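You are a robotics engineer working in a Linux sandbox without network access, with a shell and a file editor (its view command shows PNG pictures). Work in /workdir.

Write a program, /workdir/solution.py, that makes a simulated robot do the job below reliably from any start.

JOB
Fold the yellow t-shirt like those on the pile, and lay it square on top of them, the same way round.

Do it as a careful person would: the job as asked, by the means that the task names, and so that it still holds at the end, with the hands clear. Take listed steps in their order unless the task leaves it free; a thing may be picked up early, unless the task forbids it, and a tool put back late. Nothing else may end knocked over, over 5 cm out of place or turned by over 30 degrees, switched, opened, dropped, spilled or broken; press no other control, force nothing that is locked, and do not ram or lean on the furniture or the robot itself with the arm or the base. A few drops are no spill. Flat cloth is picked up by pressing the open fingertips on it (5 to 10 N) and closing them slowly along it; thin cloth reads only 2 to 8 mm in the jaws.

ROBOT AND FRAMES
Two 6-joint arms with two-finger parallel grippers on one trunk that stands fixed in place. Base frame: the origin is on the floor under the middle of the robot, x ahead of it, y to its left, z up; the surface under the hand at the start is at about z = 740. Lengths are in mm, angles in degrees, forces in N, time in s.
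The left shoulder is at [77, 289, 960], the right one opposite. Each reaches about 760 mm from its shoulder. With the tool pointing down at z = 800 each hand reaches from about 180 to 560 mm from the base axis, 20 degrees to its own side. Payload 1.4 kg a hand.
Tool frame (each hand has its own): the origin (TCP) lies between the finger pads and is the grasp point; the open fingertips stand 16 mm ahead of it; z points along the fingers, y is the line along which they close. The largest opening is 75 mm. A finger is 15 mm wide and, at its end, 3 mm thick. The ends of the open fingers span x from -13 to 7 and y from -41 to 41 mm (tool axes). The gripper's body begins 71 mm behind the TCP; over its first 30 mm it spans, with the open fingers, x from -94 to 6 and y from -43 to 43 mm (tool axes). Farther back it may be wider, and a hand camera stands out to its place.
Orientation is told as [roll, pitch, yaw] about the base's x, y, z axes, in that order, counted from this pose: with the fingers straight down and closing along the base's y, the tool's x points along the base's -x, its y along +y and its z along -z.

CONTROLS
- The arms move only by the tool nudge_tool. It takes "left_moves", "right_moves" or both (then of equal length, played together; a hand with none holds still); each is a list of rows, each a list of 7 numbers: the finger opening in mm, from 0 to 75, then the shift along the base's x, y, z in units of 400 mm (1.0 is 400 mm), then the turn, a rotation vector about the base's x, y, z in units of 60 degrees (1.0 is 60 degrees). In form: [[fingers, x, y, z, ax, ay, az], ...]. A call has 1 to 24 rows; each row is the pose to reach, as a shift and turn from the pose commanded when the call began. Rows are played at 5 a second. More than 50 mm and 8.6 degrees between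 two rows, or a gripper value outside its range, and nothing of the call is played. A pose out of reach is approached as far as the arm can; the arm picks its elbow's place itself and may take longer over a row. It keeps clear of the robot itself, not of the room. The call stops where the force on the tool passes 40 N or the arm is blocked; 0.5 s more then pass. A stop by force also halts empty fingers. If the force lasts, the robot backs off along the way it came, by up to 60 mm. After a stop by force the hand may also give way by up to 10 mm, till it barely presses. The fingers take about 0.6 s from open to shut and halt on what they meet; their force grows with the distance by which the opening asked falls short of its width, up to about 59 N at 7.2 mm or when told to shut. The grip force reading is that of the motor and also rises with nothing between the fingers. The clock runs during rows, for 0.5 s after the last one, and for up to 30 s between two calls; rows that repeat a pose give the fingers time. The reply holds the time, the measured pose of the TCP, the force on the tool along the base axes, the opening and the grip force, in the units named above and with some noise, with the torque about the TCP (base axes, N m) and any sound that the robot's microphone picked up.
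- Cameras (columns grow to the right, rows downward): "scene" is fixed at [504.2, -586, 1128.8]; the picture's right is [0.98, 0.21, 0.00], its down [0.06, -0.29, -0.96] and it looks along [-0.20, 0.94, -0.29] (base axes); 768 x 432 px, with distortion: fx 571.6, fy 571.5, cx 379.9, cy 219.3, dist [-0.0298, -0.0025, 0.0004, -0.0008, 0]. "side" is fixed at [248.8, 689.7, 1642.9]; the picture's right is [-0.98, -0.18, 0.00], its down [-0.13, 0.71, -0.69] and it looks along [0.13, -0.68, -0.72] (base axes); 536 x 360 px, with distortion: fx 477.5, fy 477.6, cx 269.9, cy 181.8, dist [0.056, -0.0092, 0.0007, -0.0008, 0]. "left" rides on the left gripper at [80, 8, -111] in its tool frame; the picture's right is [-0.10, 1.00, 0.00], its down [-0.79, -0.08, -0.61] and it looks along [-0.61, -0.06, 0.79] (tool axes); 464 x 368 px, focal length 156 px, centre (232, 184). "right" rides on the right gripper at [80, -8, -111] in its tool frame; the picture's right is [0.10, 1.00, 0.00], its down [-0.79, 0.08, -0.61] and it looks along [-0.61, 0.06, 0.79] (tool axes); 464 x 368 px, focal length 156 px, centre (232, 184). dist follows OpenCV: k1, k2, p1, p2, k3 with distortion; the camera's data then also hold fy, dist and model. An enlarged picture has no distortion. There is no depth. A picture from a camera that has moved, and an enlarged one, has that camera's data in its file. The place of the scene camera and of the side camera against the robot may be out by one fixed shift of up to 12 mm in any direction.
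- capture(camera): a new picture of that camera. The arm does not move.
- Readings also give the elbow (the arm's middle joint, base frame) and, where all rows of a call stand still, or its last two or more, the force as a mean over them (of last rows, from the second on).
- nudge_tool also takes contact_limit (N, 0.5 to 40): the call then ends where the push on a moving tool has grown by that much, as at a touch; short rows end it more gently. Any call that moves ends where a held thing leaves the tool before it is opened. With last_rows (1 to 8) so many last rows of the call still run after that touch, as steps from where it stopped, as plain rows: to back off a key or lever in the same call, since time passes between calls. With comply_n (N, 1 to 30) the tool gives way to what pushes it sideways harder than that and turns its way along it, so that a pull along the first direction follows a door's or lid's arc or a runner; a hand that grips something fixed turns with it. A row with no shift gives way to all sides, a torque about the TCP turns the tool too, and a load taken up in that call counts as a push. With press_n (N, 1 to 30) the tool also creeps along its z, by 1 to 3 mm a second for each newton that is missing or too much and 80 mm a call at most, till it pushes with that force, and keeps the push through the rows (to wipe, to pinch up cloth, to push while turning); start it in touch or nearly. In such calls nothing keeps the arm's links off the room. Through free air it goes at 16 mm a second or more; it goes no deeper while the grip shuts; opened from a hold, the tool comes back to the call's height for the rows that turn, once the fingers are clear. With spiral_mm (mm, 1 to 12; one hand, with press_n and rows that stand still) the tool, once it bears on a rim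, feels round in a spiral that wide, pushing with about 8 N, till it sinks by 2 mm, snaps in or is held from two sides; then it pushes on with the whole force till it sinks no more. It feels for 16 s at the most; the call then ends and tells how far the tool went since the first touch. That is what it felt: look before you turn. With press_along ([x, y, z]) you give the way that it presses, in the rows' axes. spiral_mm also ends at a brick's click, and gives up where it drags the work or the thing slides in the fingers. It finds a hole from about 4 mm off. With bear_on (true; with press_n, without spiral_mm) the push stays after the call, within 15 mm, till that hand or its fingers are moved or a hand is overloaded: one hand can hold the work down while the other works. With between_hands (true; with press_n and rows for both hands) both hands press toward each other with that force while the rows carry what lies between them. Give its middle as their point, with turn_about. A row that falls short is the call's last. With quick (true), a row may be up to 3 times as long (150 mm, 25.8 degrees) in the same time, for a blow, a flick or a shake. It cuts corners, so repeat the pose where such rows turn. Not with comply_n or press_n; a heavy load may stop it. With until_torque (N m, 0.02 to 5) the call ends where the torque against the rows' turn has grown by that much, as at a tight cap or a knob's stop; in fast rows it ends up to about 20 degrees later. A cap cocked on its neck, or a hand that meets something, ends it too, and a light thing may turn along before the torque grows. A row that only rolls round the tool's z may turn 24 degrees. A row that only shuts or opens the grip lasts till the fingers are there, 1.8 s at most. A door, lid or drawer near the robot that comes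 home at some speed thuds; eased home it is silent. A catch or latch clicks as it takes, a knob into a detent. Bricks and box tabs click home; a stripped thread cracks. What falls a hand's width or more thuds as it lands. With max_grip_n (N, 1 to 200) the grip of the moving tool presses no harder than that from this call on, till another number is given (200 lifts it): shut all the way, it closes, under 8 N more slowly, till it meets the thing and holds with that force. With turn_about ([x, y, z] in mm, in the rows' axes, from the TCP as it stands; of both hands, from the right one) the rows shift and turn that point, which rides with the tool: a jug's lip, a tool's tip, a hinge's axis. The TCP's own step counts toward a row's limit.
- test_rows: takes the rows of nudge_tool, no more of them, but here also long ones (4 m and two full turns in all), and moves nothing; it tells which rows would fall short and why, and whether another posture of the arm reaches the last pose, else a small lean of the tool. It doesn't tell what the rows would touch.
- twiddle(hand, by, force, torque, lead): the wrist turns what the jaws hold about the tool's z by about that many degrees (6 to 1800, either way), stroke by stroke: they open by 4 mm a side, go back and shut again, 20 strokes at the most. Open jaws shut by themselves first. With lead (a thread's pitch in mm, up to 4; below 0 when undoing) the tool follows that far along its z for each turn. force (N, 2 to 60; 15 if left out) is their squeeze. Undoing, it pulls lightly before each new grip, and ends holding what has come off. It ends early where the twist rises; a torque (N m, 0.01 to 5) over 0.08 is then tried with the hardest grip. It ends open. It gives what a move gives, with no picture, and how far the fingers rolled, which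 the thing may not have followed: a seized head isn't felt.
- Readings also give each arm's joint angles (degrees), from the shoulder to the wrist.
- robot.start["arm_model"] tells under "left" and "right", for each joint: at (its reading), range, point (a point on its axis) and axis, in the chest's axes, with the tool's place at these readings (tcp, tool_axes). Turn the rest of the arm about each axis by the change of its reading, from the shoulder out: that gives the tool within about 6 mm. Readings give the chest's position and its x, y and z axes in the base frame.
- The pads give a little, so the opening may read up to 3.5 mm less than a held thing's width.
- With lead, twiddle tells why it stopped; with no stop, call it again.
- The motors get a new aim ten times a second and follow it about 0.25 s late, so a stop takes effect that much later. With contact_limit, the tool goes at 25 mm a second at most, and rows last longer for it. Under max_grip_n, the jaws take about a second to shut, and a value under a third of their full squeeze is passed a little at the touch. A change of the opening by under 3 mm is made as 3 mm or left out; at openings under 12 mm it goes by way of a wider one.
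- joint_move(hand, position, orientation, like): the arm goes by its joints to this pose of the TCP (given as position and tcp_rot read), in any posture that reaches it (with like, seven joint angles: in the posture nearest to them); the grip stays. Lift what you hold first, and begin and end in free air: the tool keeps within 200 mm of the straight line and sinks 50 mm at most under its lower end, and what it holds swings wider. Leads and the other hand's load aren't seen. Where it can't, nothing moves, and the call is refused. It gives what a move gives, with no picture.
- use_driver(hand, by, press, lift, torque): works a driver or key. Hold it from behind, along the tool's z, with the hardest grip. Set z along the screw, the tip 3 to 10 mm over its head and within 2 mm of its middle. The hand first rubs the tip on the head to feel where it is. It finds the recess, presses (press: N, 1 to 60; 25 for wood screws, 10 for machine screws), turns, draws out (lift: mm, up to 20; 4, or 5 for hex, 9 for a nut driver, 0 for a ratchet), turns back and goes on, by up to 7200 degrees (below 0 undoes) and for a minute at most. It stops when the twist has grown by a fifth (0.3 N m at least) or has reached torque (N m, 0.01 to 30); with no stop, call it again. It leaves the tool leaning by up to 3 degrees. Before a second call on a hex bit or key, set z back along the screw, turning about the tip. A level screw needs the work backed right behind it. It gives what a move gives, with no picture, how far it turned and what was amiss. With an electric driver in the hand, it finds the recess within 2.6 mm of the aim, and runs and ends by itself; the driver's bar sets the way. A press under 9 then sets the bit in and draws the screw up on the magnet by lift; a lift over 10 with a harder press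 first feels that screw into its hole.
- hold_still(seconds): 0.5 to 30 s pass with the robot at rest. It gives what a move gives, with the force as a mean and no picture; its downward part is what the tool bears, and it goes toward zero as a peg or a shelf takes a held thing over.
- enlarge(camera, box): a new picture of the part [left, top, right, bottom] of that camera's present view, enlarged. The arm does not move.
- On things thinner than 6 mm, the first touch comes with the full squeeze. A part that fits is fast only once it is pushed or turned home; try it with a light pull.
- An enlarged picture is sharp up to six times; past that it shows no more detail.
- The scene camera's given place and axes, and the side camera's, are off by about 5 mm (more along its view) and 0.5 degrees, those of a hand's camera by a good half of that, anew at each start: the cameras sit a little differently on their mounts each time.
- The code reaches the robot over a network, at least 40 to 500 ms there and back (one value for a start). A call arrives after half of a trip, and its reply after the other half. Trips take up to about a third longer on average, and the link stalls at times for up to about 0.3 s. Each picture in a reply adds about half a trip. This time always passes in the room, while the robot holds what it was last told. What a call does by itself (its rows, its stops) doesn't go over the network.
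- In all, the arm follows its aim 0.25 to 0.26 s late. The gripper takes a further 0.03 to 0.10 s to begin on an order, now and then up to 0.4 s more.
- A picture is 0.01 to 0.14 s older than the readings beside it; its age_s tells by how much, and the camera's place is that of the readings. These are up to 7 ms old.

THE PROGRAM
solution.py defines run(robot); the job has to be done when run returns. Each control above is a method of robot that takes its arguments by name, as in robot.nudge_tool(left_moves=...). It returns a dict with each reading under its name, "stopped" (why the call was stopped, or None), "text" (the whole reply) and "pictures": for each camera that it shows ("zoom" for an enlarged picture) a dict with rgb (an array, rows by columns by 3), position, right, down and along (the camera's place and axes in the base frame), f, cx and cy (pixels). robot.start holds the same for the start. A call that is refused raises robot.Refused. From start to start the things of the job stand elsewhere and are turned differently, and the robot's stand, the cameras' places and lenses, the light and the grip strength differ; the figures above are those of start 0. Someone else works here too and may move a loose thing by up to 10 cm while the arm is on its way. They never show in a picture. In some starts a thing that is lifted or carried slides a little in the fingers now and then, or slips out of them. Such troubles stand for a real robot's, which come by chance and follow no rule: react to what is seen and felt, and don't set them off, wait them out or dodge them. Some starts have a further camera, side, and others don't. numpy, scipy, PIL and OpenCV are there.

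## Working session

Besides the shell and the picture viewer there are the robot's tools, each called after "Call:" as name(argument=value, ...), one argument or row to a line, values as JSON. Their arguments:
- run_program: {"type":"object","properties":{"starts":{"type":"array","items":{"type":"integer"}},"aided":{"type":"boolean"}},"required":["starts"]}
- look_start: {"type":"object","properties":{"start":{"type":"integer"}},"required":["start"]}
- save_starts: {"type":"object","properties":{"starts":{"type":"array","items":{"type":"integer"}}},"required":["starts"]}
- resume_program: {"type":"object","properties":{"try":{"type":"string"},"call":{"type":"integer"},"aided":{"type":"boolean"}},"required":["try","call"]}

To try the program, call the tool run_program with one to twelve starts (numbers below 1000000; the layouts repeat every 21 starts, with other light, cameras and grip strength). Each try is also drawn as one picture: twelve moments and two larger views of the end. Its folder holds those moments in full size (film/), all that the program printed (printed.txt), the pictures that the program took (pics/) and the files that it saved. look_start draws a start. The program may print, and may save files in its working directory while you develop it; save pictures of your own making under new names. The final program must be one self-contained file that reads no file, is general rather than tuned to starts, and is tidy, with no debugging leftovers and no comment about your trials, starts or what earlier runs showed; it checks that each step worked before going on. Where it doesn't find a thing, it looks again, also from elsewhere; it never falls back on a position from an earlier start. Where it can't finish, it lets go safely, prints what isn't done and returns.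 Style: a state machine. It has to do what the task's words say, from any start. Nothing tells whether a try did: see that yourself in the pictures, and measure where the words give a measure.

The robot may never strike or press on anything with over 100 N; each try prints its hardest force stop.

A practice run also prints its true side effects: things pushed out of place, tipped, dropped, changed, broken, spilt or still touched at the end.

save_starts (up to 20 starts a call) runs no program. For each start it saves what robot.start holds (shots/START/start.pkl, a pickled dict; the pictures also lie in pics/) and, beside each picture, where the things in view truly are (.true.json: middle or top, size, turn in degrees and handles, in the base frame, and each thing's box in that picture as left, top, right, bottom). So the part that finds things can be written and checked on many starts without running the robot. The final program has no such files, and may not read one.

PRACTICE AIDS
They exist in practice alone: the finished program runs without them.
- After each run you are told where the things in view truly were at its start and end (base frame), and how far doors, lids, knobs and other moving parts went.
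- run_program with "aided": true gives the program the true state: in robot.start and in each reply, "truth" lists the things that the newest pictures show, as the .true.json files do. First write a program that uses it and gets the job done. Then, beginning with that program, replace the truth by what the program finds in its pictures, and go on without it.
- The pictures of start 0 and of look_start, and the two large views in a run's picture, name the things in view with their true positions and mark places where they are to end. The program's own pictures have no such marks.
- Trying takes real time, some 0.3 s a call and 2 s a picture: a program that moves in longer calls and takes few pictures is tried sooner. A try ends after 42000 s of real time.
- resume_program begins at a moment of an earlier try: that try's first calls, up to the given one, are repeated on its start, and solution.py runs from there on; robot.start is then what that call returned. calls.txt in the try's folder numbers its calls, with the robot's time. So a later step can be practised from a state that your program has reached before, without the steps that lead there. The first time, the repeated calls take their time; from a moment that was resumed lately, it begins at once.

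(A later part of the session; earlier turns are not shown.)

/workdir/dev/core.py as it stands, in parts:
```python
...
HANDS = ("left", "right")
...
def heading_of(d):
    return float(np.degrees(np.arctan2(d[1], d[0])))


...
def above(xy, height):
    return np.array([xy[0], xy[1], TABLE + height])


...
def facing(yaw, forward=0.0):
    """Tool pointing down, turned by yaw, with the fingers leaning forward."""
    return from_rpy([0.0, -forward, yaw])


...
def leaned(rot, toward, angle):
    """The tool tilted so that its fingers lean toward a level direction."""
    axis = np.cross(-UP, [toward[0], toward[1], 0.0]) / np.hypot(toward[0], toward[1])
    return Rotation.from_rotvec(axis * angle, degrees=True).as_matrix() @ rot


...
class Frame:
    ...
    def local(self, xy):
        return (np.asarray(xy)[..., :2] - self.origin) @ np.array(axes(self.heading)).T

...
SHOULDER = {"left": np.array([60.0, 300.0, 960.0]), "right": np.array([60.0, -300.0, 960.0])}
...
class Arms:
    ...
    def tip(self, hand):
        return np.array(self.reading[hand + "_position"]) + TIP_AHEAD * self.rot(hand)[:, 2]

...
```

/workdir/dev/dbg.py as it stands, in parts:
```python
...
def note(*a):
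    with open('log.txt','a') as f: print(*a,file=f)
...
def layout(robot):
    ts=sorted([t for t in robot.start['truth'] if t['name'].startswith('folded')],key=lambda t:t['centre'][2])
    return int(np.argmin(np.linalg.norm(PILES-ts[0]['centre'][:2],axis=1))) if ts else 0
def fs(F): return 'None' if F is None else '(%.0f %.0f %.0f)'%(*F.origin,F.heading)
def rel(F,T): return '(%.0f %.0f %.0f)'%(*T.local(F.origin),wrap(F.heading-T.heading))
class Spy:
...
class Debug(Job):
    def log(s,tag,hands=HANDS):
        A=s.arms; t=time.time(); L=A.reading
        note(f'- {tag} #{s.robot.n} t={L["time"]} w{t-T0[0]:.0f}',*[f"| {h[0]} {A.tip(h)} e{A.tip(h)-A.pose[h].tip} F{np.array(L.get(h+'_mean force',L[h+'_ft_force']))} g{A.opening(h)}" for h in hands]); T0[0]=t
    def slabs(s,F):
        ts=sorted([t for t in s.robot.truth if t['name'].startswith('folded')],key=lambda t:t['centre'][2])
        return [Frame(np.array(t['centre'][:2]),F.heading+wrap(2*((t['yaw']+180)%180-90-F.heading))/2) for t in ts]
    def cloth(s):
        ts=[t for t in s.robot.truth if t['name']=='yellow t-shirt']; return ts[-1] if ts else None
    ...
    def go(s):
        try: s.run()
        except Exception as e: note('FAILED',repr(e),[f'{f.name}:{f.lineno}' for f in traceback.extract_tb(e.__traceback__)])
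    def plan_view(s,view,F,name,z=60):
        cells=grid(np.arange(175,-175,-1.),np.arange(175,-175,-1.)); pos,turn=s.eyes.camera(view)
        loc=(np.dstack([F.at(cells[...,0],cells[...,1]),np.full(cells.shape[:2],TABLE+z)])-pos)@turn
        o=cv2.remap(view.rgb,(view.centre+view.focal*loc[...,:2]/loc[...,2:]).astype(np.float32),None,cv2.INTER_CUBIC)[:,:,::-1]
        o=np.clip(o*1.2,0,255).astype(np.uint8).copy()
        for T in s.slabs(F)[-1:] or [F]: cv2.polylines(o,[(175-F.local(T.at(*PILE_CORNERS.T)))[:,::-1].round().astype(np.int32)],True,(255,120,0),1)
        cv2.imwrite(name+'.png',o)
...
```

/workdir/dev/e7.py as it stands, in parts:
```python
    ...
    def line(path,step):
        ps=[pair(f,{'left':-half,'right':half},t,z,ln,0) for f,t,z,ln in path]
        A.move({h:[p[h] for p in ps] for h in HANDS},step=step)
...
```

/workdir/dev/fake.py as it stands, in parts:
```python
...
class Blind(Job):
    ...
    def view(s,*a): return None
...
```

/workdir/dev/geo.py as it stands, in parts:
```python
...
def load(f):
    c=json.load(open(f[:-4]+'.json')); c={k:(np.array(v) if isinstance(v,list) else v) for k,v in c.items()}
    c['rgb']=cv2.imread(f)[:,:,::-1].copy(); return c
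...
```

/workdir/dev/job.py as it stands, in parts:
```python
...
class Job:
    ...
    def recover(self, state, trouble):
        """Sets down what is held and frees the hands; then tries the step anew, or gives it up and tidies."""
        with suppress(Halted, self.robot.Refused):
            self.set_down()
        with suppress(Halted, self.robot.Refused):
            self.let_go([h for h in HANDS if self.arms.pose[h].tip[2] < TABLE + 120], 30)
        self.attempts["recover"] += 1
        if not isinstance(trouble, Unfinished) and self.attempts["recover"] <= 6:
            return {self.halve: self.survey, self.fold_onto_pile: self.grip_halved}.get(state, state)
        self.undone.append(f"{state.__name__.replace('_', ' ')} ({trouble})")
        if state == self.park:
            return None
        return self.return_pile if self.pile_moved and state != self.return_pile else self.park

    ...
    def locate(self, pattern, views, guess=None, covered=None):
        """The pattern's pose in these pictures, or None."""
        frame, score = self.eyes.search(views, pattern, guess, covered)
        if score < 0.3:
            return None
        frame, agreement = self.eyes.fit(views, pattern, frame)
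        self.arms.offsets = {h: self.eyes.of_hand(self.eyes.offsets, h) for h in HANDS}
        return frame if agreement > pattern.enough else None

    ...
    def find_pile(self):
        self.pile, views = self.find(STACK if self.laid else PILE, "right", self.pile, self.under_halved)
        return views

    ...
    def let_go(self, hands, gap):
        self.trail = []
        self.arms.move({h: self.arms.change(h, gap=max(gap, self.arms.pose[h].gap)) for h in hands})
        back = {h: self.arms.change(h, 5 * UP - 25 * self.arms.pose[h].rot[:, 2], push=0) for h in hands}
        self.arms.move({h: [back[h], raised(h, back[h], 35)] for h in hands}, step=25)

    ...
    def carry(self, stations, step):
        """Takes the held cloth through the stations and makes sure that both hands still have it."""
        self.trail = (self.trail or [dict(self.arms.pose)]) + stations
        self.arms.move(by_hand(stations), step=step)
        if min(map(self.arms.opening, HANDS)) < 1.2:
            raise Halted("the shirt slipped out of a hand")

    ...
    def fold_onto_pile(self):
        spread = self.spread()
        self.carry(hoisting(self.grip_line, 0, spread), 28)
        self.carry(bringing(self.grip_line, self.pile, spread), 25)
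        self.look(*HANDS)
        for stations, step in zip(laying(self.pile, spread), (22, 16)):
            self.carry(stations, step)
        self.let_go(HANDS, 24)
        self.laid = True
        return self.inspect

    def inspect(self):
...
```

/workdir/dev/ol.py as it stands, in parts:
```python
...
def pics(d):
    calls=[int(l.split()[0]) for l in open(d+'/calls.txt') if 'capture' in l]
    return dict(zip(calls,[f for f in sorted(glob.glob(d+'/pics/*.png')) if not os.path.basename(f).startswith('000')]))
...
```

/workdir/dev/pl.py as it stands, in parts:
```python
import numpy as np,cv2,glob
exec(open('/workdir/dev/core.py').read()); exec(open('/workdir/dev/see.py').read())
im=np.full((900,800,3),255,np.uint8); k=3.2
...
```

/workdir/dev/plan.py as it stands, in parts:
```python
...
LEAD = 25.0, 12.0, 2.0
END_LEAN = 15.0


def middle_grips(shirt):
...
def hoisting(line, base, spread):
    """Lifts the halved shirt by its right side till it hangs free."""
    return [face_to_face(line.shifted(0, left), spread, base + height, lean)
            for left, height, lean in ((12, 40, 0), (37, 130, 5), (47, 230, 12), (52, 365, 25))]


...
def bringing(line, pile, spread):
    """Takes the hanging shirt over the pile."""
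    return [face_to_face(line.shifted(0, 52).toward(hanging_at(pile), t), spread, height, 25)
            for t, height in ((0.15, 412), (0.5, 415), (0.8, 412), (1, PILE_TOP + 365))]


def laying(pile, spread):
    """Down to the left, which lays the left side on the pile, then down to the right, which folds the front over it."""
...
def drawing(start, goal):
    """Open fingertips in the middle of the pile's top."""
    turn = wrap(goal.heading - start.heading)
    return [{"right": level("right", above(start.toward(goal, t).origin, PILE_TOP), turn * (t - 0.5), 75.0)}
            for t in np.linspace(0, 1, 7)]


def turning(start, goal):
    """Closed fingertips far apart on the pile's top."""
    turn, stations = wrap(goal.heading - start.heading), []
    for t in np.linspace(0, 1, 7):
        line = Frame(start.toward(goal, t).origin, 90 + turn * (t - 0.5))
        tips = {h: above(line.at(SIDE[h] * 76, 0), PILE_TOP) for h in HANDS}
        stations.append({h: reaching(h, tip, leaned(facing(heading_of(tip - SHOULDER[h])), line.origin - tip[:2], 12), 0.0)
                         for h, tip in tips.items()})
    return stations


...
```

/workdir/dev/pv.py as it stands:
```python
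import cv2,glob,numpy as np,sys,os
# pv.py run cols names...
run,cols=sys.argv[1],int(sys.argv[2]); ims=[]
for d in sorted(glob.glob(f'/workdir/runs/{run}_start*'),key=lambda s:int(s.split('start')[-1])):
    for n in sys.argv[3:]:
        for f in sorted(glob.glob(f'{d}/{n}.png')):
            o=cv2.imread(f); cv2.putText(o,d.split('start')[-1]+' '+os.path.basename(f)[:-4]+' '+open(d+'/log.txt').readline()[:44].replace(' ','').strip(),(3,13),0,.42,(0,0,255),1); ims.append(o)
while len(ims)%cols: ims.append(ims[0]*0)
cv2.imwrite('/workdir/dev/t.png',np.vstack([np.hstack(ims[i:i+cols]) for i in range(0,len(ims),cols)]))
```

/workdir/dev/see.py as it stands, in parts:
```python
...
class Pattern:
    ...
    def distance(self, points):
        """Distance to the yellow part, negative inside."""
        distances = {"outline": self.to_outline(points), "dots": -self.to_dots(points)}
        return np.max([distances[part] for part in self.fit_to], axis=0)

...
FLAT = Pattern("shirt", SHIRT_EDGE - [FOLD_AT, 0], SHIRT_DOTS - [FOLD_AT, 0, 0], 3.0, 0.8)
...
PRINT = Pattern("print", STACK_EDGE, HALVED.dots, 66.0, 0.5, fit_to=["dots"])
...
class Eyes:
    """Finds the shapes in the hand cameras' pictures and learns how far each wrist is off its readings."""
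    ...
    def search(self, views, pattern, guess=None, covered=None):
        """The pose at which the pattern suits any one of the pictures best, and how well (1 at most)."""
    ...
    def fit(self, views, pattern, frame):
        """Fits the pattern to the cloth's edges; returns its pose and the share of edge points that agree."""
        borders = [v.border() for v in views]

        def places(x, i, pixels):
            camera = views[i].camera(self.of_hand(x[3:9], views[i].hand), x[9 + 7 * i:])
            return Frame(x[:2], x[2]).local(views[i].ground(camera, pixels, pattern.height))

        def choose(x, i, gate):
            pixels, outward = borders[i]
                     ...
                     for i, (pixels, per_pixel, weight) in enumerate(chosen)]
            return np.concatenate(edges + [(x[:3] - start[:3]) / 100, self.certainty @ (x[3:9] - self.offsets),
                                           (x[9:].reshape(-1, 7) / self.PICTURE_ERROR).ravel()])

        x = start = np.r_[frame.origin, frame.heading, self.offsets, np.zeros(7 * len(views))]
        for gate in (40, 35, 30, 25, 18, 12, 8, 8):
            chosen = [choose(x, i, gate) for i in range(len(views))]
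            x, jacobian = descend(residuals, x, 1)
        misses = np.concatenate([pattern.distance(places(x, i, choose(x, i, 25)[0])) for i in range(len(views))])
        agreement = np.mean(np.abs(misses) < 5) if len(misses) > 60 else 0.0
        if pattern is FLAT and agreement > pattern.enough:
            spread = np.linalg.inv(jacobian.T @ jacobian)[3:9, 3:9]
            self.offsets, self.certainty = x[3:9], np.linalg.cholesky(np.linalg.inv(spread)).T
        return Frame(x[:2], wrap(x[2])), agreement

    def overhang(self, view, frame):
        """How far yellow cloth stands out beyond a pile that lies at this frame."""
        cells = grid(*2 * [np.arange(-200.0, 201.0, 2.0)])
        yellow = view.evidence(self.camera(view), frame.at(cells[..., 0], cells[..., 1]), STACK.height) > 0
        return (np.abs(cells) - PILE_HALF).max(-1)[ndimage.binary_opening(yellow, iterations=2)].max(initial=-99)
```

View /workdir/dev/t.png

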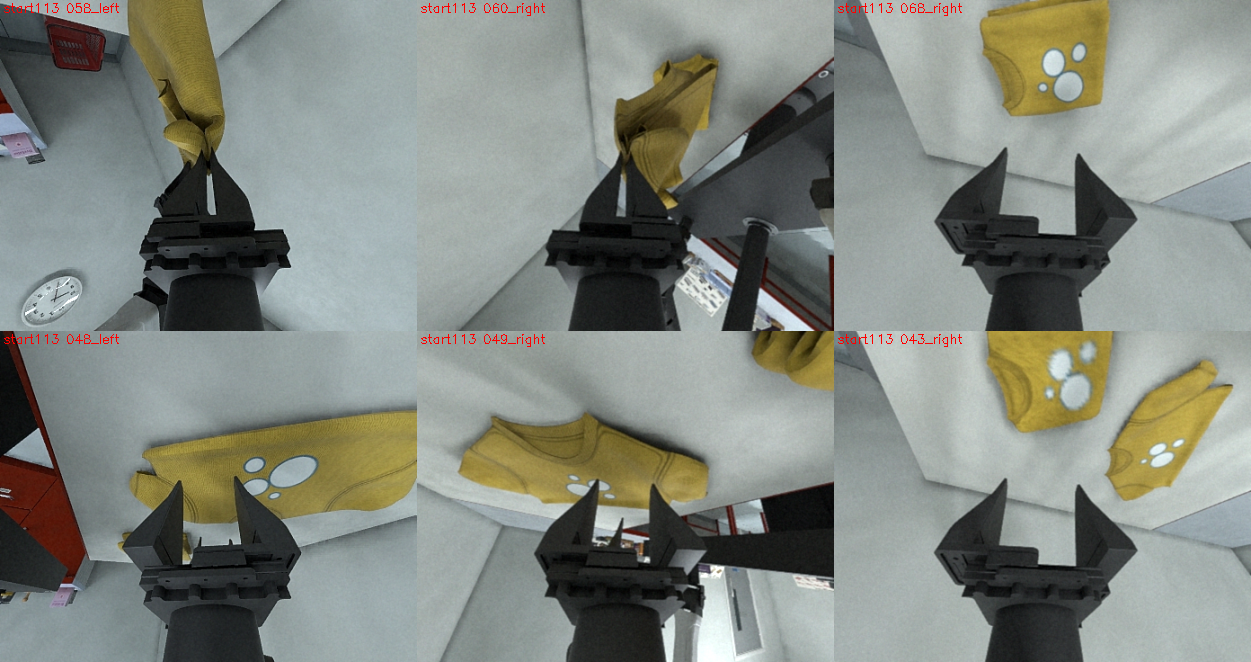

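```bash
cd /workdir; cp -r dev/v14 /tmp/v14 2>/dev/null; mkdir -p dev/v16; cp dev/{core,see,plan,job,dbg}.py dev/v16/
python3 - <<'E'
import re
p='/workdir/dev/see.py'; s=open(p).read()
s=s.replace('''        misses = np.concatenate([pattern.distance(places(x, i, choose(x, i, 25)[0])) for i in range(len(views))])
        agreement = np.mean(np.abs(misses) < 5) if len(misses) > 60 else 0.0
''','''        misses = [pattern.distance(places(x, i, choose(x, i, 25)[0])) for i in range(len(views))]
        agreement = max(np.mean(np.abs(miss) < 5) if len(miss) > 60 else 0.0 for miss in misses)
''').replace('"""Fits the pattern to the cloth\'s edges; returns its pose and the share of edge points that agree."""','"""Fits the pattern to the cloth\'s edges; returns its pose and the best picture\'s share of edges that agree."""')
open(p,'w').write(s)
p='/workdir/dev/plan.py'; s=open(p).read()
s=s.replace('''turn * (t - 0.5), 75.0)}''','''turn * (t - 0.5), 75.0, UNDER_WRIST)}''')
s=s.replace('''leaned(facing(heading_of(tip - SHOULDER[h])), line.origin - tip[:2], 12), 0.0)''','''leaned(facing(heading_of(tip - SHOULDER[h]), UNDER_WRIST), line.origin - tip[:2], 12), 0.0)''')
s=s.replace('''END_LEAN = 15.0
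''','''END_LEAN = 15.0
UNDER_WRIST = 13.0  # the lean at which dragging fingertips cannot wedge
''')
open(p,'w').write(s)
p='/workdir/dev/job.py'; s=open(p).read()
s=s.replace("if score < 0.3:","if score < 0.25:")
s=s.replace('''        self.let_go(HANDS, 24)
        self.laid = True
''','''        self.laid = True
        self.let_go(HANDS, 24)
''')
s=s.replace('''self.fold_onto_pile: self.grip_halved}''','''self.fold_onto_pile: self.inspect if self.laid else self.grip_halved}''')
open(p,'w').write(s)
E
cat > dev/vt7.py <<'E'
exec(open('/workdir/dev/ol.py').read())
d='/workdir/runs/016_start11'; P=pics(d); L=open(d+'/log.txt').read(); print('\n'.join(l[:150] for l in L.split('\n') if l.startswith('see'))[:900])
E=Eyes(); ns=sorted(P)
V=[view(P[ns[0]]),view(P[ns[1]])]+[view(d+f'/pics/000_{h}.png') for h in HANDS]
F,sc=E.search(V,FLAT); F,a=E.fit(V,FLAT,F); print(F,sc,a,E.offsets)
V=[view(P[ns[2]]),view(P[ns[3]])]
G,sc=E.search(V,FLAT,F); G,a=E.fit(V,FLAT,G); print(G,sc,a,E.offsets)
E
python3 dev/vt7.py; python3 - <<'E'
import json,glob
f=sorted(glob.glob('/workdir/shots/*/pics/*left.true.json'))[0]; t=json.load(open(f)); 
for x in (t if isinstance(t,list) else t['things']):
    if 'shirt' in x['name']: print(json.dumps(x)[:700])
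E
for s in 0 1 2 3 4 5 6 7 8 9 10 11 12 13 14 15 16 17 18 19 20; do [ -e shots/$s/pics/*side.png ] && echo -n "$s "; done; cat dev/fake.py | head -40
```

```text
see shirt #3 (492 155 22) 0.83 0.99 corners [-216.  165. -215. -167.  130. -253.  130.  252.] neck [219.  -1.] top 748.0 [ 0.8  0.7 -0.   2.9 -0.3  2.
see shirt #6 None 0.35 0.78 [ 0.8  0.7 -0.   2.9 -0.3  2.9]
see shirt #9 (493 153 22) 0.84 0.99 corners [-216.  168. -216. -165.  130. -252.  130.  253.] neck [218.   0.] top 748.0 [ 1.1  0.9 -0.2  2.9 -0.1  2.
see shirt #12 None 0.35 0.74 [ 1.1  0.9 -0.2  2.9 -0.1  2.7]
see shirt #15 (492 157 22) 0.84 1.00 corners [-216.  165. -218. -167.  128. -256.  131.  249.] neck [218.  -4.] top 748.0 [ 1.1  0.9 -0.4  3.  -0.2  2
see shirt #18 None 0.35 0.72 [ 1.1  0.9 -0.4  3.  -0.2  2.6]
see shirt #21 (491 156 23) 0.85 0.99 corners [-214.  166. -217. -167.  128. -256.  133.  249.] neck [219.  -4.] top 748.0 [ 1.2  0.9 -0.5  3.  -0.2  2
see shirt #24 None 0.35 0.73 [ 1.2  0.9 -0.5  3.  -0.2  2.5]
Frame(origin=array([491.9, 154.7]), heading=np.float64(22.076518666508264)) 0.83266 1.0 [ 0.8  0.7 -0.   2.9 -0.3  2.9]
Frame(origin=array([496.5, 160. ]), heading=np.float64(21.38731542712543)) 0.35258886 1.0 [1.  0.6 0.6 3.4 0.2 2.9]
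{"name": "yellow t-shirt", "centre": [469.0, 71.0, 742.0], "corners": [[247.0, -107.0, 742.0], [597.0, -175.0, 743.0], [571.0, 329.0, 743.0], [229.0, 225.0, 742.0]], "top_z": 748.0, "own_corners": [[229.0, 225.0, 742.0], [247.0, -107.0, 742.0], [597.0, -175.0, 743.0], [571.0, 329.0, 743.0]], "lies_open": 1.0, "neck": [672.0, 82.0, 742.0], "box": [124, 59, 309, 224]}
{"name": "folded yellow t-shirt", "centre": [460.0, -406.0, 771.0], "size": [189.0, 229.0, 21.0], "yaw": -65.0, "tilt": 0, "foot_top_z": [761.0, 782.0], "box": [0, 134, 76, 189]}
{"name": "folded yellow t-shirt", "centre": [457.0, -405.0, 750.0], "size": [189.0, 229.0, 21.0], "yaw": -67.0, "tilt": 0, "foot_top_z": [738.0, 762.0], "box": [16, 128, 83, 172]}
0 1 2 3 4 5 6 7 8 9 10 11 12 13 14 15 16 17 18 19 20 """dry run of the job: kinematic fake robot with perfect vision"""
import sys,pickle,json,glob,os,numpy as np
for f in ('core','see','plan','job'): exec(open(f'/workdir/dev/{f}.py').read())
src=open('/workdir/dev/cal.py').read(); exec(src[src.index('def things'):src.index('CAM=')])
H=HANDS; SEEN=set(); Rot=Rotation
class Fake:
    class Refused(Exception): pass
    def __init__(s,i):
        s.start=pickle.load(open(f'/workdir/shots/{i}/start.pkl','rb')); s.i=i; s.st=dict(s.start); s.worst=np.full(4,999.)
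        s.p={h:np.array(s.st[h+'_position']) for h in H}; s.R={h:from_rpy(s.st[h+'_tcp_rot']) for h in H}
    def nudge_tool(s,left_moves=None,right_moves=None,**kw):
        M={h:m for h,m in (('left',left_moves),('right',right_moves)) if m}
        p0=dict(s.p); R0=dict(s.R); worst=np.full(4,999.)
        for k in range(len(next(iter(M.values())))):
            for h,m in M.items():
                r=m[k]; p=p0[h]+400*np.array(r[1:4]); R=Rot.from_rotvec(60*np.array(r[4:]),degrees=True).as_matrix()@R0[h]
                assert np.linalg.norm(p-s.p[h])<=50 and np.degrees(Rot.from_matrix(R@s.R[h].T).magnitude())<=8.6 and 0<=r[0]<=75
                s.p[h]=p; s.R[h]=R; s.st[h+'_finger_gap']=max(r[0],4)
            T={h:s.p[h]+16*s.R[h][:,2] for h in H}; B={h:body_balls(h,T[h],s.R[h]) for h in H}
            worst=np.minimum(worst,[joint_room(h,T[h],s.R[h]) for h in H]+[min(crossbar_gap(B[h]) for h in B),arms_gap(B['left'],B['right'])])
            s.st['time']+=.2
        s.st['time']+=.75; s.worst=np.minimum(s.worst,worst)
        if min(worst[:2])<-5 or worst[2]<19 or worst[3]<22:
            import traceback; k=' '.join(f.name+':'+str(f.lineno) for f in traceback.extract_stack()[2:-3][:3])
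            if k not in SEEN: SEEN.add(k); print('\n!!!',s.i,worst.round(),*[s.p[h].round() for h in H],k)
        for h in s.p:
            s.st[h+'_position']=list(s.p[h]); s.st[h+'_tcp_rot']=list(np.round(Rot.from_matrix(s.R[h]@np.diag([-1,1,-1.])).as_euler('xyz',degrees=True),1))
        return dict(s.st,stopped=None,text='')
class Blind(Job):
    def look(s,*h): return []
    def view(s,*a): return None
    def locate(s,pattern,views,guess=None,covered=None): return flat_truth(s.robot.i).shifted(FOLD_AT) if pattern is FLAT else guess
if __name__=='__main__':
    for i in sys.argv[1:]:
        f=Fake(int(i)); J=Blind(f); J.eyes.search=lambda *a:(pile_truth(f.i),1); st=J.survey
        try:
            while st: st=st()
        except Exception as e:
            import traceback; print('\nFAILED',i,repr(e),[f'{f.name}:{f.lineno}' for f in traceback.extract_tb(e.__traceback__)])
        print(i,round(f.st['time']),f.worst.round(),end='; ')
```

```bash
cd /workdir; cat > dev/e12.py <<'E'
class Try(Debug):
    def stage(s,name,zoom=True):
        c=s.robot.start['pictures']; cam='side' if 'side' in c else 'scene'
        s.robot.capture(camera=cam); t=s.cloth(); T=s.slabs(s.pile)[-1]
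        P=lambda p:np.r_[T.local(np.array(p)),p[2]-782]
        oc=t['own_corners']
        note('ST',name,'L',P(s.arms.tip('left')),'R',P(s.arms.tip('right')),'hemL',P(oc[0]),'slvL',P(oc[3]),'neck',P(t['neck']),'c',P(t['centre']),'hemR',P(oc[1]),'slvR',P(oc[2]))
        if zoom:
            for h in HANDS: cv2.imwrite(f'{name}_{h}.png',np.asarray(s.robot.capture(camera=h)['pictures'][h]['rgb'],np.uint8)[:,:,::-1])
            if cam=='side':
                k=c[cam]; d=(above(T.origin,160)-k['position'])@np.column_stack([k['right'],k['down'],k['along']]); u,v=k['cx']+k['f']*d[0]/d[2],k['cy']+k['f']*d[1]/d[2]
                r=s.robot.enlarge(camera=cam,box=[int(u-100),int(max(v-75,0)),int(u+100),int(max(v-75,0)+160)])
                cv2.imwrite(f'{name}_zoom.png',np.asarray(r['pictures']['zoom']['rgb'],np.uint8)[:,:,::-1])
    def fold_onto_pile(s):
        spread=s.spread(); note('spread',spread)
        s.carry(hoisting(s.grip_line,0,spread),28)
        s.carry(bringing(s.grip_line,s.pile,spread),25); s.stage('a')
        out,back=laying(s.pile,spread)
        s.carry(out[:1],22); s.stage('b')
        s.carry(out[1:],22); s.stage('c')
        s.carry(back[:2],16); s.stage('d')
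        s.carry(back[2:],16); s.stage('e')
        s.laid=True; s.let_go(HANDS,24)
        return s.inspect
    def measure(s,name):
        pile=s.pile; v=s.find_pile(); seen=s.pile; s.pile=pile; t=s.cloth(); T=s.slabs(pile)[-1]
        R,a=s.eyes.fit(v,PRINT,seen); s.plan_view(v[0],pile,name)
        note('ON',name,'pile err',rel(pile,T),'stack',rel(seen,T),'print',rel(R,T),'%.2f'%a,'over %.0f'%s.eyes.overhang(v[0],T),T.local(np.array(t['own_corners'])).ravel(),'neck',T.local(t['neck']),'centre',T.local(t['centre']),t['centre'][2],'top',t['top_z'])
    def inspect(s):
        note('== inspect',fs(s.pile)); s.measure('fold')
def run(robot):
    note(layout(robot)); J=Try(Spy(robot)); J.go(); J.log('end')
E
dev/mk.sh dev/core.py dev/see.py dev/plan.py dev/job.py dev/dbg.py dev/e12.py; python3 dev/fake.py 0 1 2 3 4 5 6 7 8 9 10 11 12 13 14 15 16 17 18 19 20
```

```text
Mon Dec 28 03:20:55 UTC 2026
0 137 [ 3.  3. 23. 33.]; 1 157 [ 3.  3. 23. 33.]; 2 115 [ 3.  3. 23. 33.]; 3 130 [ 4.  3. 27. 33.]; 4 128 [ 4.  3. 24. 33.]; 5 137 [ 3.  3. 23. 33.]; 6 129 [ 4.  2. 21. 33.]; 7 100 [ 4.  3. 27. 33.]; 8 135 [ 3.  3. 27. 33.]; 9 133 [ 4.  3. 23. 33.]; 10 126 [ 3.  3. 22. 33.]; 11 153 [ 4.  3. 24. 33.]; 12 116 [ 4.  3. 26. 33.]; 13 119 [ 3.  3. 23. 33.]; 14 137 [ 4.  3. 23. 33.]; 15 126 [ 4.  2. 23. 33.]; 16 113 [ 4.  2. 21. 33.]; 17 118 [ 4.  3. 24. 33.]; 18 122 [ 4.  3. 23. 33.]; 19 141 [ 4.  3. 23. 33.]; 20 119 [ 4.  3. 23. 33.]; 
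```

Call:
run_program(
  starts=[2,3,5,11,7,15,20,0],
  aided=true,
)

```text
start 2: the program ran to its end; ended at 150 s after 80 calls; force stops 0; side effects: tee pile was pushed out of place; picture: runs/017_start2/film.png
truly, at the start (base frame, mm): yellow t-shirt middle [509.0, 69.0, 742.0], its own corners (two of the hem, then the upper outer ends) [[323.0, 285.0, 742.0], [245.0, -38.0, 742.0], [562.0, -203.0, 743.0], [679.0, 288.0, 743.0]], the middle of its top edge [706.0, 22.0, 742.0], 100% lying open; folded yellow t-shirt middle [335.0, -360.0, 771.0], turned -66.0 degrees; folded yellow t-shirt middle [332.0, -359.0, 750.0], turned -68.0 degrees
truly, at the end (base frame, mm): yellow t-shirt middle [406.0, -193.0, 796.0], its own corners (two of the hem, then the upper outer ends) [[447.0, -277.0, 783.0], [417.0, -285.0, 785.0], [458.0, -194.0, 793.0], [388.0, -201.0, 783.0]], the middle of its top edge [465.0, -281.0, 784.0], 26% lying open; folded yellow t-shirt middle [412.0, -203.0, 771.0], turned -150.0 degrees; folded yellow t-shirt middle [409.0, -201.0, 750.0], turned -143.0 degrees

start 3: the program ran to its end; ended at 118 s after 72 calls; force stops 0; side effects: tee pile was pushed out of place; picture: runs/017_start3/film.png
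truly, at the start (base frame, mm): yellow t-shirt middle [546.0, 49.0, 742.0], its own corners (two of the hem, then the upper outer ends) [[313.0, 213.0, 742.0], [317.0, -120.0, 742.0], [664.0, -202.0, 743.0], [658.0, 302.0, 743.0]], the middle of its top edge [749.0, 51.0, 742.0], 100% lying open; folded yellow t-shirt middle [378.0, -323.0, 771.0], turned -71.0 degrees; folded yellow t-shirt middle [376.0, -317.0, 750.0], turned -74.0 degrees
truly, at the end (base frame, mm): yellow t-shirt middle [395.0, -178.0, 802.0], its own corners (two of the hem, then the upper outer ends) [[354.0, -228.0, 783.0], [454.0, -165.0, 796.0], [449.0, -216.0, 788.0], [357.0, -186.0, 783.0]], the middle of its top edge [462.0, -272.0, 783.0], 24% lying open; folded yellow t-shirt middle [410.0, -209.0, 771.0], turned -150.0 degrees; folded yellow t-shirt middle [408.0, -205.0, 750.0], turned -153.0 degrees

start 5: the program ran to its end; ended at 282 s after 120 calls; force stops 4, the hardest at 44 N; side effects: none; picture: runs/017_start5/film.png
truly, at the start (base frame, mm): yellow t-shirt middle [492.0, 46.0, 742.0], its own corners (two of the hem, then the upper outer ends) [[278.0, 235.0, 742.0], [245.0, -96.0, 742.0], [581.0, -216.0, 743.0], [631.0, 286.0, 743.0]], the middle of its top edge [694.0, 26.0, 742.0], 100% lying open; folded yellow t-shirt middle [551.0, -382.0, 771.0], turned -108.0 degrees; folded yellow t-shirt middle [550.0, -377.0, 750.0], turned -110.0 degrees
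truly, at the end (base frame, mm): yellow t-shirt middle [446.0, 127.0, 760.0], its own corners (two of the hem, then the upper outer ends) [[482.0, 65.0, 741.0], [504.0, 52.0, 747.0], [427.0, 82.0, 741.0], [477.0, 167.0, 741.0]], the middle of its top edge [554.0, 73.0, 753.0], 22% lying open; folded yellow t-shirt middle [565.0, -360.0, 771.0], turned -104.0 degrees; folded yellow t-shirt middle [567.0, -363.0, 750.0], turned -107.0 degrees
Not done: grip halved (could not pick up the halved shirt)

start 11: the program ran to its end; ended at 290 s after 116 calls; force stops 3, the hardest at 47 N; side effects: none; picture: runs/017_start11/film.png
truly, at the start (base frame, mm): yellow t-shirt middle [507.0, 160.0, 742.0], its own corners (two of the hem, then the upper outer ends) [[230.0, 227.0, 742.0], [355.0, -81.0, 742.0], [708.0, -31.0, 742.0], [518.0, 437.0, 742.0]], the middle of its top edge [695.0, 236.0, 742.0], 100% lying open; folded yellow t-shirt middle [539.0, -257.0, 771.0], turned -78.0 degrees; folded yellow t-shirt middle [538.0, -248.0, 750.0], turned -81.0 degrees
truly, at the end (base frame, mm): yellow t-shirt middle [440.0, 157.0, 761.0], its own corners (two of the hem, then the upper outer ends) [[439.0, 176.0, 741.0], [438.0, 144.0, 746.0], [445.0, 105.0, 741.0], [482.0, 186.0, 741.0]], the middle of its top edge [483.0, 63.0, 749.0], 23% lying open; folded yellow t-shirt middle [547.0, -259.0, 771.0], turned -75.0 degrees; folded yellow t-shirt middle [549.0, -255.0, 750.0], turned -77.0 degrees
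Not done: grip halved (the cloth is out of reach)

start 7: the program ran to its end; ended at 112 s after 72 calls; force stops 0; side effects: tee pile was pushed out of place; picture: runs/017_start7/film.png
truly, at the start (base frame, mm): yellow t-shirt middle [473.0, 79.0, 742.0], its own corners (two of the hem, then the upper outer ends) [[238.0, 240.0, 742.0], [245.0, -93.0, 742.0], [593.0, -171.0, 743.0], [582.0, 334.0, 743.0]], the middle of its top edge [676.0, 83.0, 742.0], 100% lying open; folded yellow t-shirt middle [430.0, -318.0, 771.0], turned -117.0 degrees; folded yellow t-shirt middle [428.0, -309.0, 750.0], turned -120.0 degrees
truly, at the end (base frame, mm): yellow t-shirt middle [421.0, -201.0, 797.0], its own corners (two of the hem, then the upper outer ends) [[468.0, -282.0, 783.0], [427.0, -292.0, 783.0], [472.0, -213.0, 802.0], [423.0, -231.0, 783.0]], the middle of its top edge [465.0, -298.0, 783.0], 27% lying open; folded yellow t-shirt middle [422.0, -206.0, 771.0], turned -152.0 degrees; folded yellow t-shirt middle [421.0, -203.0, 750.0], turned -155.0 degrees

start 15: the program ran to its end; ended at 134 s after 73 calls; force stops 0; side effects: tee pile was pushed out of place; picture: runs/017_start15/film.png
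truly, at the start (base frame, mm): yellow t-shirt middle [515.0, -30.0, 742.0], its own corners (two of the hem, then the upper outer ends) [[267.0, 111.0, 742.0], [303.0, -220.0, 742.0], [656.0, -268.0, 743.0], [602.0, 234.0, 743.0]], the middle of its top edge [717.0, -8.0, 742.0], 100% lying open; folded yellow t-shirt middle [484.0, -490.0, 771.0], turned -69.0 degrees; folded yellow t-shirt middle [482.0, -487.0, 750.0], turned -71.0 degrees
truly, at the end (base frame, mm): yellow t-shirt middle [413.0, -199.0, 795.0], its own corners (two of the hem, then the upper outer ends) [[462.0, -289.0, 783.0], [444.0, -299.0, 784.0], [471.0, -213.0, 804.0], [402.0, -237.0, 782.0]], the middle of its top edge [471.0, -294.0, 792.0], 27% lying open; folded yellow t-shirt middle [421.0, -209.0, 771.0], turned -153.0 degrees; folded yellow t-shirt middle [420.0, -205.0, 750.0], turned -155.0 degrees

start 20: the program ran to its end; ended at 364 s after 155 calls; force stops 5, the hardest at 40 N; side effects: tee pile was pushed out of place; picture: runs/017_start20/film.png
truly, at the start (base frame, mm): yellow t-shirt middle [463.0, -2.0, 742.0], its own corners (two of the hem, then the upper outer ends) [[190.0, 80.0, 742.0], [298.0, -235.0, 742.0], [654.0, -203.0, 743.0], [488.0, 273.0, 743.0]], the middle of its top edge [655.0, 64.0, 742.0], 100% lying open; folded yellow t-shirt middle [444.0, -389.0, 771.0], turned -95.0 degrees; folded yellow t-shirt middle [442.0, -390.0, 750.0], turned -97.0 degrees
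truly, at the end (base frame, mm): yellow t-shirt middle [445.0, 142.0, 758.0], its own corners (two of the hem, then the upper outer ends) [[486.0, 67.0, 741.0], [473.0, 77.0, 754.0], [442.0, 120.0, 753.0], [501.0, 185.0, 741.0]], the middle of its top edge [527.0, 65.0, 753.0], 21% lying open; folded yellow t-shirt middle [433.0, -450.0, 771.0], turned -86.0 degrees; folded yellow t-shirt middle [439.0, -450.0, 750.0], turned -99.0 degrees
Not done: grip halved (could not pick up the halved shirt)
Not done: return pile (stopped in row 6 (right hand): the force on the tool passed its limit at 40 N (the readings are from after the stop); the commanded pose is now the measured one)

start 0: the program ran to its end; ended at 131 s after 72 calls; force stops 0; side effects: tee pile was pushed out of place; picture: runs/017_start0/film.png
truly, at the start (base frame, mm): yellow t-shirt middle [469.0, 71.0, 742.0], its own corners (two of the hem, then the upper outer ends) [[229.0, 225.0, 742.0], [247.0, -107.0, 742.0], [597.0, -175.0, 743.0], [571.0, 329.0, 743.0]], the middle of its top edge [672.0, 82.0, 742.0], 100% lying open; folded yellow t-shirt middle [460.0, -406.0, 771.0], turned -65.0 degrees; folded yellow t-shirt middle [457.0, -405.0, 750.0], turned -67.0 degrees
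truly, at the end (base frame, mm): yellow t-shirt middle [402.0, -201.0, 798.0], its own corners (two of the hem, then the upper outer ends) [[446.0, -293.0, 783.0], [392.0, -286.0, 792.0], [455.0, -199.0, 802.0], [442.0, -243.0, 783.0]], the middle of its top edge [455.0, -296.0, 794.0], 26% lying open; folded yellow t-shirt middle [404.0, -204.0, 771.0], turned -149.0 degrees; folded yellow t-shirt middle [402.0, -200.0, 750.0], turned -151.0 degrees
```

```bash
cd /workdir; for s in 5 11 20; do echo "## $s"; grep -vE '^(- opening|== )' runs/017_start$s/log.txt | cut -c1-330 | head -16; done
```

```text
## 5
5
see shirt #3 (478 56 -6) 0.80 1.00 corners [-218.  157. -215. -176.  132. -259.  128.  246.] neck [218.  -6.] top 750.0 [-1.2  1.1 -0.1  4.1 -1.2 -2.8]
see shirt #6 (476 55 -6) 0.49 1.00 moved (-1 -1 0) corners [-216.  158. -214. -174.  133. -259.  130.  246.] neck [220.  -6.] top 750.0 [-1.3  1.1 -0.1  3.8 -1.1 -2.9]
- pressed #8 t=15.7 w35 | l [490. 200. 741.] e[-4.  2. -4.] F[-2.  0. 10.] g39.4 | r [462. -88. 741.] e[-1.  1. -4.] F[ 4.  4. 10.] g40.0
- pinched #10 t=22.7 w172 | l [493. 198. 741.] e[-1. -1. -3.] F[-6.  2.  4.] g2.9 | r [463. -89. 743.] e[-1.  0. -2.] F[-2.  0.  4.] g3.5
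see pile #17 (560 -379 -18) 0.81 1.00 moved (9 -0 2) true (-10 -1 -2) (-8 -5 -0)
see pile #19 (558 -378 -19) 0.80 0.99 moved (-2 1 -2) true (-8 -2 -1) (-6 -6 1)
- pressed #21 t=50.4 w67 | r [ 558. -380.  779.] e[-6. -2. -7.] F[-6. -1.  8.] g75.1
see pile #25 (457 -202 -34) 0.88 1.00 moved (17 25 33) true (-1 -8 -2) (4 -14 1)
see pile #27 (460 -213 -37) 0.79 0.92 moved (8 -7 -3) true (-9 -1 1) (-4 -7 4)
- pressed #29 t=68.7 w32 | l [ 431. -126.  776.] e[-6.  2. -6.] F[ 1. -3. 10.] g0.0 | r [ 476. -275.  778.] e[-7. -1. -8.] F[1. 1. 8.] g0.0
see pile #33 (425 -202 -60) 0.92 0.99 moved (4 -5 7) true (5 -9 -2) (9 -10 0)
see halved shirt #35 (501 154 -49) 0.81 0.98 moved (11 3 3) corners [  84.  163.   62. -140.   -3. -197.   -5.  178.] neck [103.  -1.] top 765.0
see halved shirt #38 (496 155 -48) 0.81 0.99 moved (-3 -3 1) corners [  89.  165.   64. -138.   -1. -195.    1.  181.] neck [106.   0.] top 765.0
- pressed #40 t=92.2 w113 | l [367. 167. 743.] e[-7.  2. -4.] F[-2.  1. 11.] g53.9 | r [471.  53. 753.] e[-0.  5. 10.] F[ 9.  0. 14.] g55.4
- pinched #42 t=99.2 w181 | l [370. 166. 743.] e[-4.  1. -4.] F[-2.  1.  5.] g7.0 | r [467.  53. 755.] e[-4.  5. 12.] F[-2. -2.  7.] g7.5
## 11
11
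see shirt #3 (492 155 22) 0.83 1.00 corners [-215.  165. -216. -167.  130. -254.  131.  251.] neck [219.  -2.] top 748.0 [ 0.9  0.8 -0.1  2.9 -0.3  2.8]
see shirt #6 (497 161 22) 0.36 1.00 moved (7 3 -1) corners [-224.  160. -221. -173.  126. -256.  121.  249.] neck [212.  -3.] top 748.0 [1.1 0.7 0.5 3.4 0.2 2.7]
- pressed #8 t=16.6 w54 | l [443. 298. 741.] e[-3.  0. -3.] F[-0. -1. 10.] g40.0 | r [556.  28. 750.] e[6. 1. 6.] F[ 4. -0. 13.] g40.0
- pinched #10 t=23.9 w174 | l [446. 297. 742.] e[ 0. -2. -2.] F[-2. -1.  5.] g3.8 | r [554.  32. 753.] e[ 5.  5. 10.] F[-12.  -5.   4.] g2.6
see pile #17 (543 -254 13) 0.81 1.00 moved (3 1 1) true (-3 7 -4) (-4 -2 -1)
see pile #19 (543 -251 13) 0.83 0.93 moved (0 3 1) true (-4 4 -4) (-5 -5 -1)
- pressed #21 t=53.0 w58 | r [ 540. -252.  777.] e[-8. -1. -7.] F[ 0. -0. 10.] g74.8
see pile #25 (448 -203 -5) 0.89 0.97 moved (21 2 19) true (0 -9 -3) (1 -7 -0)
see pile #27 (452 -209 -5) 0.77 0.99 moved (5 -6 0) true (-5 -3 -3) (-4 -1 -0)
- pressed #29 t=70.1 w36 | l [ 406. -137.  783.] e[-8.  2. -2.] F[-2.  4.  9.] g0.0 | r [ 484. -268.  776.] e[-8.  0. -9.] F[-0.  1.  7.] g0.0
see pile #33 (412 -205 -58) 0.91 0.98 moved (2 -18 9) true (-1 -5 -2) (3 -5 0)
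see halved shirt #35 (501 153 -47) 0.78 1.00 moved (12 2 5) corners [  30.  162.   14. -141.  -21. -172.   19.  176.] neck [95.  8.] top 768.0
see halved shirt #38 (499 155 -46) 0.78 1.00 moved (-3 0 1) corners [  36.  161.   14. -142.  -21. -172.   24.  175.] neck [98.  7.] top 768.0
- pressed #40 t=93.1 w86 | l [371. 160. 745.] e[-5.  1. -2.] F[-1.  0. 11.] g56.0 | r [482.  46. 747.] e[-1.  1.  3.] F[ 6.  3. 13.] g55.7
- pinched #42 t=100.2 w167 | l [374. 160. 746.] e[-2.  1. -2.] F[-2.  1.  7.] g5.2 | r [480.  47. 749.] e[-3.  2.  5.] F[-3. -1.  6.] g4.3
## 20
20
see shirt #3 (448 -3 19) 0.78 1.00 corners [-218.  160. -216. -173.  132. -255.  126.  249.] neck [218.  -3.] top 750.0 [-3.2 -2.7  0.5  0.5 -2.  -0.6]
see shirt #6 (451 -8 19) 0.46 1.00 moved (2 -6 1) corners [-218.  168. -219. -165.  128. -251.  127.  253.] neck [216.   1.] top 750.0 [-3.3 -2.4  0.3  0.4 -1.7 -1. ]
- pressed #8 t=17.0 w40 | l [401. 130. 739.] e[-6.  3. -7.] F[-0.  2.  8.] g39.9 | r [ 495. -144.  740.] e[-5.  1. -6.] F[-3. -0.  8.] g39.9
- pinched #10 t=24.4 w197 | l [404. 128. 739.] e[-3.  0. -7.] F[-1.  1.  3.] g4.3 | r [ 498. -144.  741.] e[-2.  1. -4.] F[-4.  0.  3.] g4.0
see pile #17 (443 -388 -5) 0.90 1.00 moved (-2 6 -1) true (-1 -2 -2) (1 -1 -0)
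see pile #19 (444 -387 -6) 0.81 0.98 moved (1 1 -1) true (-2 -3 -1) (-0 -2 1)
- pressed #21 t=53.7 w55 | r [ 438. -387.  776.] e[ -7.   2. -10.] F[ 0. -0.  8.] g74.9
see pile #25 (434 -210 -49) 0.90 1.00 moved (16 -2 11) true (-2 -2 -2) (4 -4 1)
see pile #27 (433 -217 -53) 0.77 0.94 moved (4 -6 -4) true (-6 4 2) (-0 2 5)
- pressed #29 t=72.7 w31 | l [ 420. -128.  777.] e[-7.  7. -9.] F[-0. -0.  8.] g0.0 | r [ 441. -285.  777.] e[-7.  1. -9.] F[3. 0. 8.] g0.0
see pile #33 (425 -210 -61) 0.89 0.99 moved (12 -8 6) true (-2 -1 -2) (1 -2 1)
see halved shirt #35 (494 173 -51) 0.75 0.98 moved (-8 9 1) corners [  92.  141.   44. -118.   -0. -181.   -1.  170.] neck [108.  -1.] top 765.0
see halved shirt #38 (493 170 -52) 0.76 0.97 moved (2 -3 -1) corners [  88.  146.   44. -115.    1. -178.   -6.  173.] neck [106.   3.] top 765.0
- pressed #40 t=96.5 w83 | l [363. 189. 741.] e[-7.  3. -5.] F[1. 2. 9.] g56.1 | r [465.  64. 750.] e[2. 3. 5.] F[ 7.  3. 13.] g55.8
- pinched #42 t=103.8 w188 | l [366. 187. 741.] e[-4.  1. -5.] F[-1.  1.  5.] g7.3 | r [459.  66. 752.] e[-4.  4.  7.] F[5. 1. 7.] g5.6
```

```bash
cd /workdir; for s in 2 3 7 15 0; do echo "## $s"; grep -E '^(ST|ON|spread|see halved)' runs/017_start$s/log.txt | sed 's/\. / /g; s/\.\]/]/g; s/  */ /g; s/\[ /[/g' | cut -c1-200; done; python3 dev/pv.py 017 5 fold
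```

```text
## 2
see halved shirt #43 (494 156 -51) 0.81 1.00 moved (5 -2 1) corners [78 156 60 -141 -20 -188 -11 185] neck [102 1] top 772.0
see halved shirt #46 (492 161 -50) 0.82 1.00 moved (-6 1 1) corners [85 154 64 -143 -16 -189 -4 183] neck [108 -2] top 772.0
spread 81.06851645441945
ST a L [-67 -102 355] R [88 -102 365] hemL [92 -102 110] slvL [28 -54 50] neck [116 -95 293] c [6 -94 258] hemR [93 -107 320] slvR [23 -126 234]
ST b L [-69 4 260] R [90 8 259] hemL [86 -16 8] slvL [-15 -19 1] neck [116 14 188] c [5 4 158] hemR [98 -1 217] slvR [31 -30 134]
ST c L [-82 110 159] R [75 111 155] hemL [80 -9 4] slvL [-15 -19 1] neck [106 116 86] c [-6 85 75] hemR [87 102 115] slvR [22 86 29]
ST d L [-87 20 101] R [72 20 94] hemL [80 -6 4] slvL [-15 -19 1] neck [99 59 32] c [-12 41 38] hemR [80 17 52] slvR [11 57 11]
ST e L [-88 -67 19] R [70 -66 16] hemL [82 -7 1] slvL [-14 -20 1] neck [95 2 4] c [-12 -1 14] hemR [74 -37 3] slvR [16 44 11]
ON fold pile err (-0 4 1) stack (-7 2 2) print (-5 14 3) 0.89 over 10 [82 -7 74 -37 15 44 -14 -20] neck [94 7] centre [-12 -0] 796.0 top 821.0
## 3
see halved shirt #35 (493 155 -45) 0.80 0.93 moved (5 -3 7) corners [73 153 23 -97 -25 -187 3 192] neck [105 -1] top 769.0
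see halved shirt #38 (491 161 -45) 0.81 0.94 moved (-5 3 -0) corners [78 151 29 -100 -18 -190 8 190] neck [110 -3] top 769.0
spread 81.13753595741757
ST a L [-73 -99 352] R [85 -102 365] hemL [2 -153 90] slvL [-26 -101 42] neck [97 -93 272] c [-18 -106 251] hemR [14 -110 258] slvR [29 -137 244]
ST b L [-71 7 261] R [89 9 259] hemL [-6 -56 1] slvL [-46 -34 1] neck [99 14 168] c [-19 3 153] hemR [12 -1 140] slvR [38 -28 143]
ST c L [-87 115 159] R [73 113 159] hemL [-13 -55 1] slvL [-46 -34 1] neck [83 107 67] c [-32 76 72] hemR [-11 83 35] slvR [27 71 42]
ST d L [-90 21 99] R [70 18 96] hemL [-13 -55 1] slvL [-46 -34 1] neck [76 68 23] c [-34 41 39] hemR [-20 82 10] slvR [22 38 6]
ST e L [-94 -67 15] R [65 -69 12] hemL [-12 -58 1] slvL [-46 -34 1] neck [79 7 1] c [-34 1 20] hemR [-17 59 18] slvR [25 31 6]
ON fold pile err (-2 6 0) stack (-8 6 -1) print (-13 13 7) 0.83 over 40 [-12 -58 -16 60 26 30 -46 -34] neck [81 14] centre [-34 3] 802.0 top 841.0
## 7
see halved shirt #35 (487 161 -51) 0.77 0.98 moved (-3 -4 1) corners [68 173 51 -152 -23 -181 -5 173] neck [100 -1] top 771.0
see halved shirt #38 (485 161 -51) 0.76 0.98 moved (-1 -2 -0) corners [67 175 52 -150 -21 -179 -5 175] neck [100 1] top 771.0
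spread 81.11011448127579
ST a L [-71 -106 358] R [83 -106 366] hemL [101 -117 122] slvL [48 -75 60] neck [117 -97 311] c [8 -105 265] hemR [88 -115 326] slvR [30 -137 243]
ST b L [-65 1 259] R [91 2 257] hemL [90 -8 8] slvL [23 -11 1] neck [122 11 196] c [8 5 158] hemR [97 -7 213] slvR [39 -16 135]
ST c L [-78 108 161] R [79 107 158] hemL [86 5 1] slvL [23 -11 1] neck [110 120 98] c [1 89 78] hemR [88 101 114] slvR [32 86 36]
ST d L [-85 18 97] R [73 16 95] hemL [86 6 1] slvL [23 -11 1] neck [104 45 37] c [-3 48 42] hemR [81 19 50] slvR [33 79 9]
ST e L [-85 -67 19] R [70 -72 14] hemL [89 5 1] slvL [23 -11 1] neck [102 -8 1] c [-4 1 16] hemR [80 -36 1] slvR [31 40 20]
ON fold pile err (3 1 -0) stack (4 -2 -1) print (5 -2 -4) 0.83 over 2 [89 5 78 -36 30 41 23 -11] neck [101 -5] centre [-5 1] 797.0 top 829.0
## 15
see halved shirt #36 (486 174 -53) 0.74 0.94 moved (-14 3 -1) corners [93 161 83 -164 12 -175 28 165] neck [107 5] top 766.0
see halved shirt #39 (487 164 -52) 0.74 0.92 moved (9 -5 1) corners [87 164 72 -160 1 -170 22 169] neck [98 9] top 766.0
spread 81.21802941633092
ST a L [-68 -109 358] R [87 -108 364] hemL [115 -135 131] slvL [36 -85 56] neck [117 -112 300] c [10 -112 263] hemR [108 -126 310] slvR [36 -130 238]
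ST b L [-69 1 262] R [90 1 257] hemL [97 -27 21] slvL [15 -29 1] neck [114 0 187] c [4 -4 162] hemR [110 -15 201] slvR [37 -27 137]
ST c L [-83 108 156] R [76 106 157] hemL [91 1 1] slvL [15 -29 1] neck [103 112 89] c [-7 82 79] hemR [100 94 104] slvR [29 78 38]
ST d L [-88 16 96] R [72 16 95] hemL [89 2 1] slvL [15 -29 1] neck [99 63 38] c [-12 39 39] hemR [94 21 39] slvR [25 74 20]
ST e L [-88 -69 16] R [70 -71 13] hemL [90 0 1] slvL [16 -30 0] neck [99 2 14] c [-12 -3 14] hemR [91 -22 3] slvR [26 42 22]
ON fold pile err (1 -0 -0) stack (-1 -5 1) print (-6 -4 1) 0.89 over 12 [90 0 91 -20 26 43 16 -30] neck [98 6] centre [-13 -3] 795.0 top 818.0
## 0
see halved shirt #35 (484 162 -53) 0.76 1.00 moved (-6 -5 -1) corners [77 165 53 -107 -11 -177 -6 172] neck [103 -0] top 766.0
see halved shirt #38 (483 163 -53) 0.76 1.00 moved (-1 -1 0) corners [79 166 53 -106 -11 -176 -4 173] neck [104 0] top 766.0
spread 81.85206011965977
ST a L [-67 -103 355] R [88 -99 364] hemL [135 -100 140] slvL [78 -41 71] neck [125 -94 321] c [22 -90 267] hemR [82 -89 360] slvR [36 -119 240]
ST b L [-66 6 261] R [90 8 257] hemL [112 -19 24] slvL [53 12 1] neck [126 14 204] c [15 10 162] hemR [85 13 248] slvR [36 -19 136]
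ST c L [-82 114 162] R [77 113 159] hemL [96 -5 8] slvL [53 12 1] neck [115 121 106] c [3 90 82] hemR [72 119 149] slvR [29 84 37]
ST d L [-84 21 101] R [74 22 96] hemL [96 -2 10] slvL [53 12 1] neck [110 59 48] c [-0 46 44] hemR [68 28 84] slvR [24 77 12]
ST e L [-88 -64 21] R [68 -66 12] hemL [99 -10 1] slvL [53 12 1] neck [104 -7 11] c [-4 -0 17] hemR [63 -54 5] slvR [22 45 22]
ON fold pile err (1 5 0) stack (1 5 -1) print (6 5 -2) 0.88 over 6 [98 -10 64 -53 22 46 53 12] neck [105 -4] centre [-4 -0] 798.0 top 824.0
```

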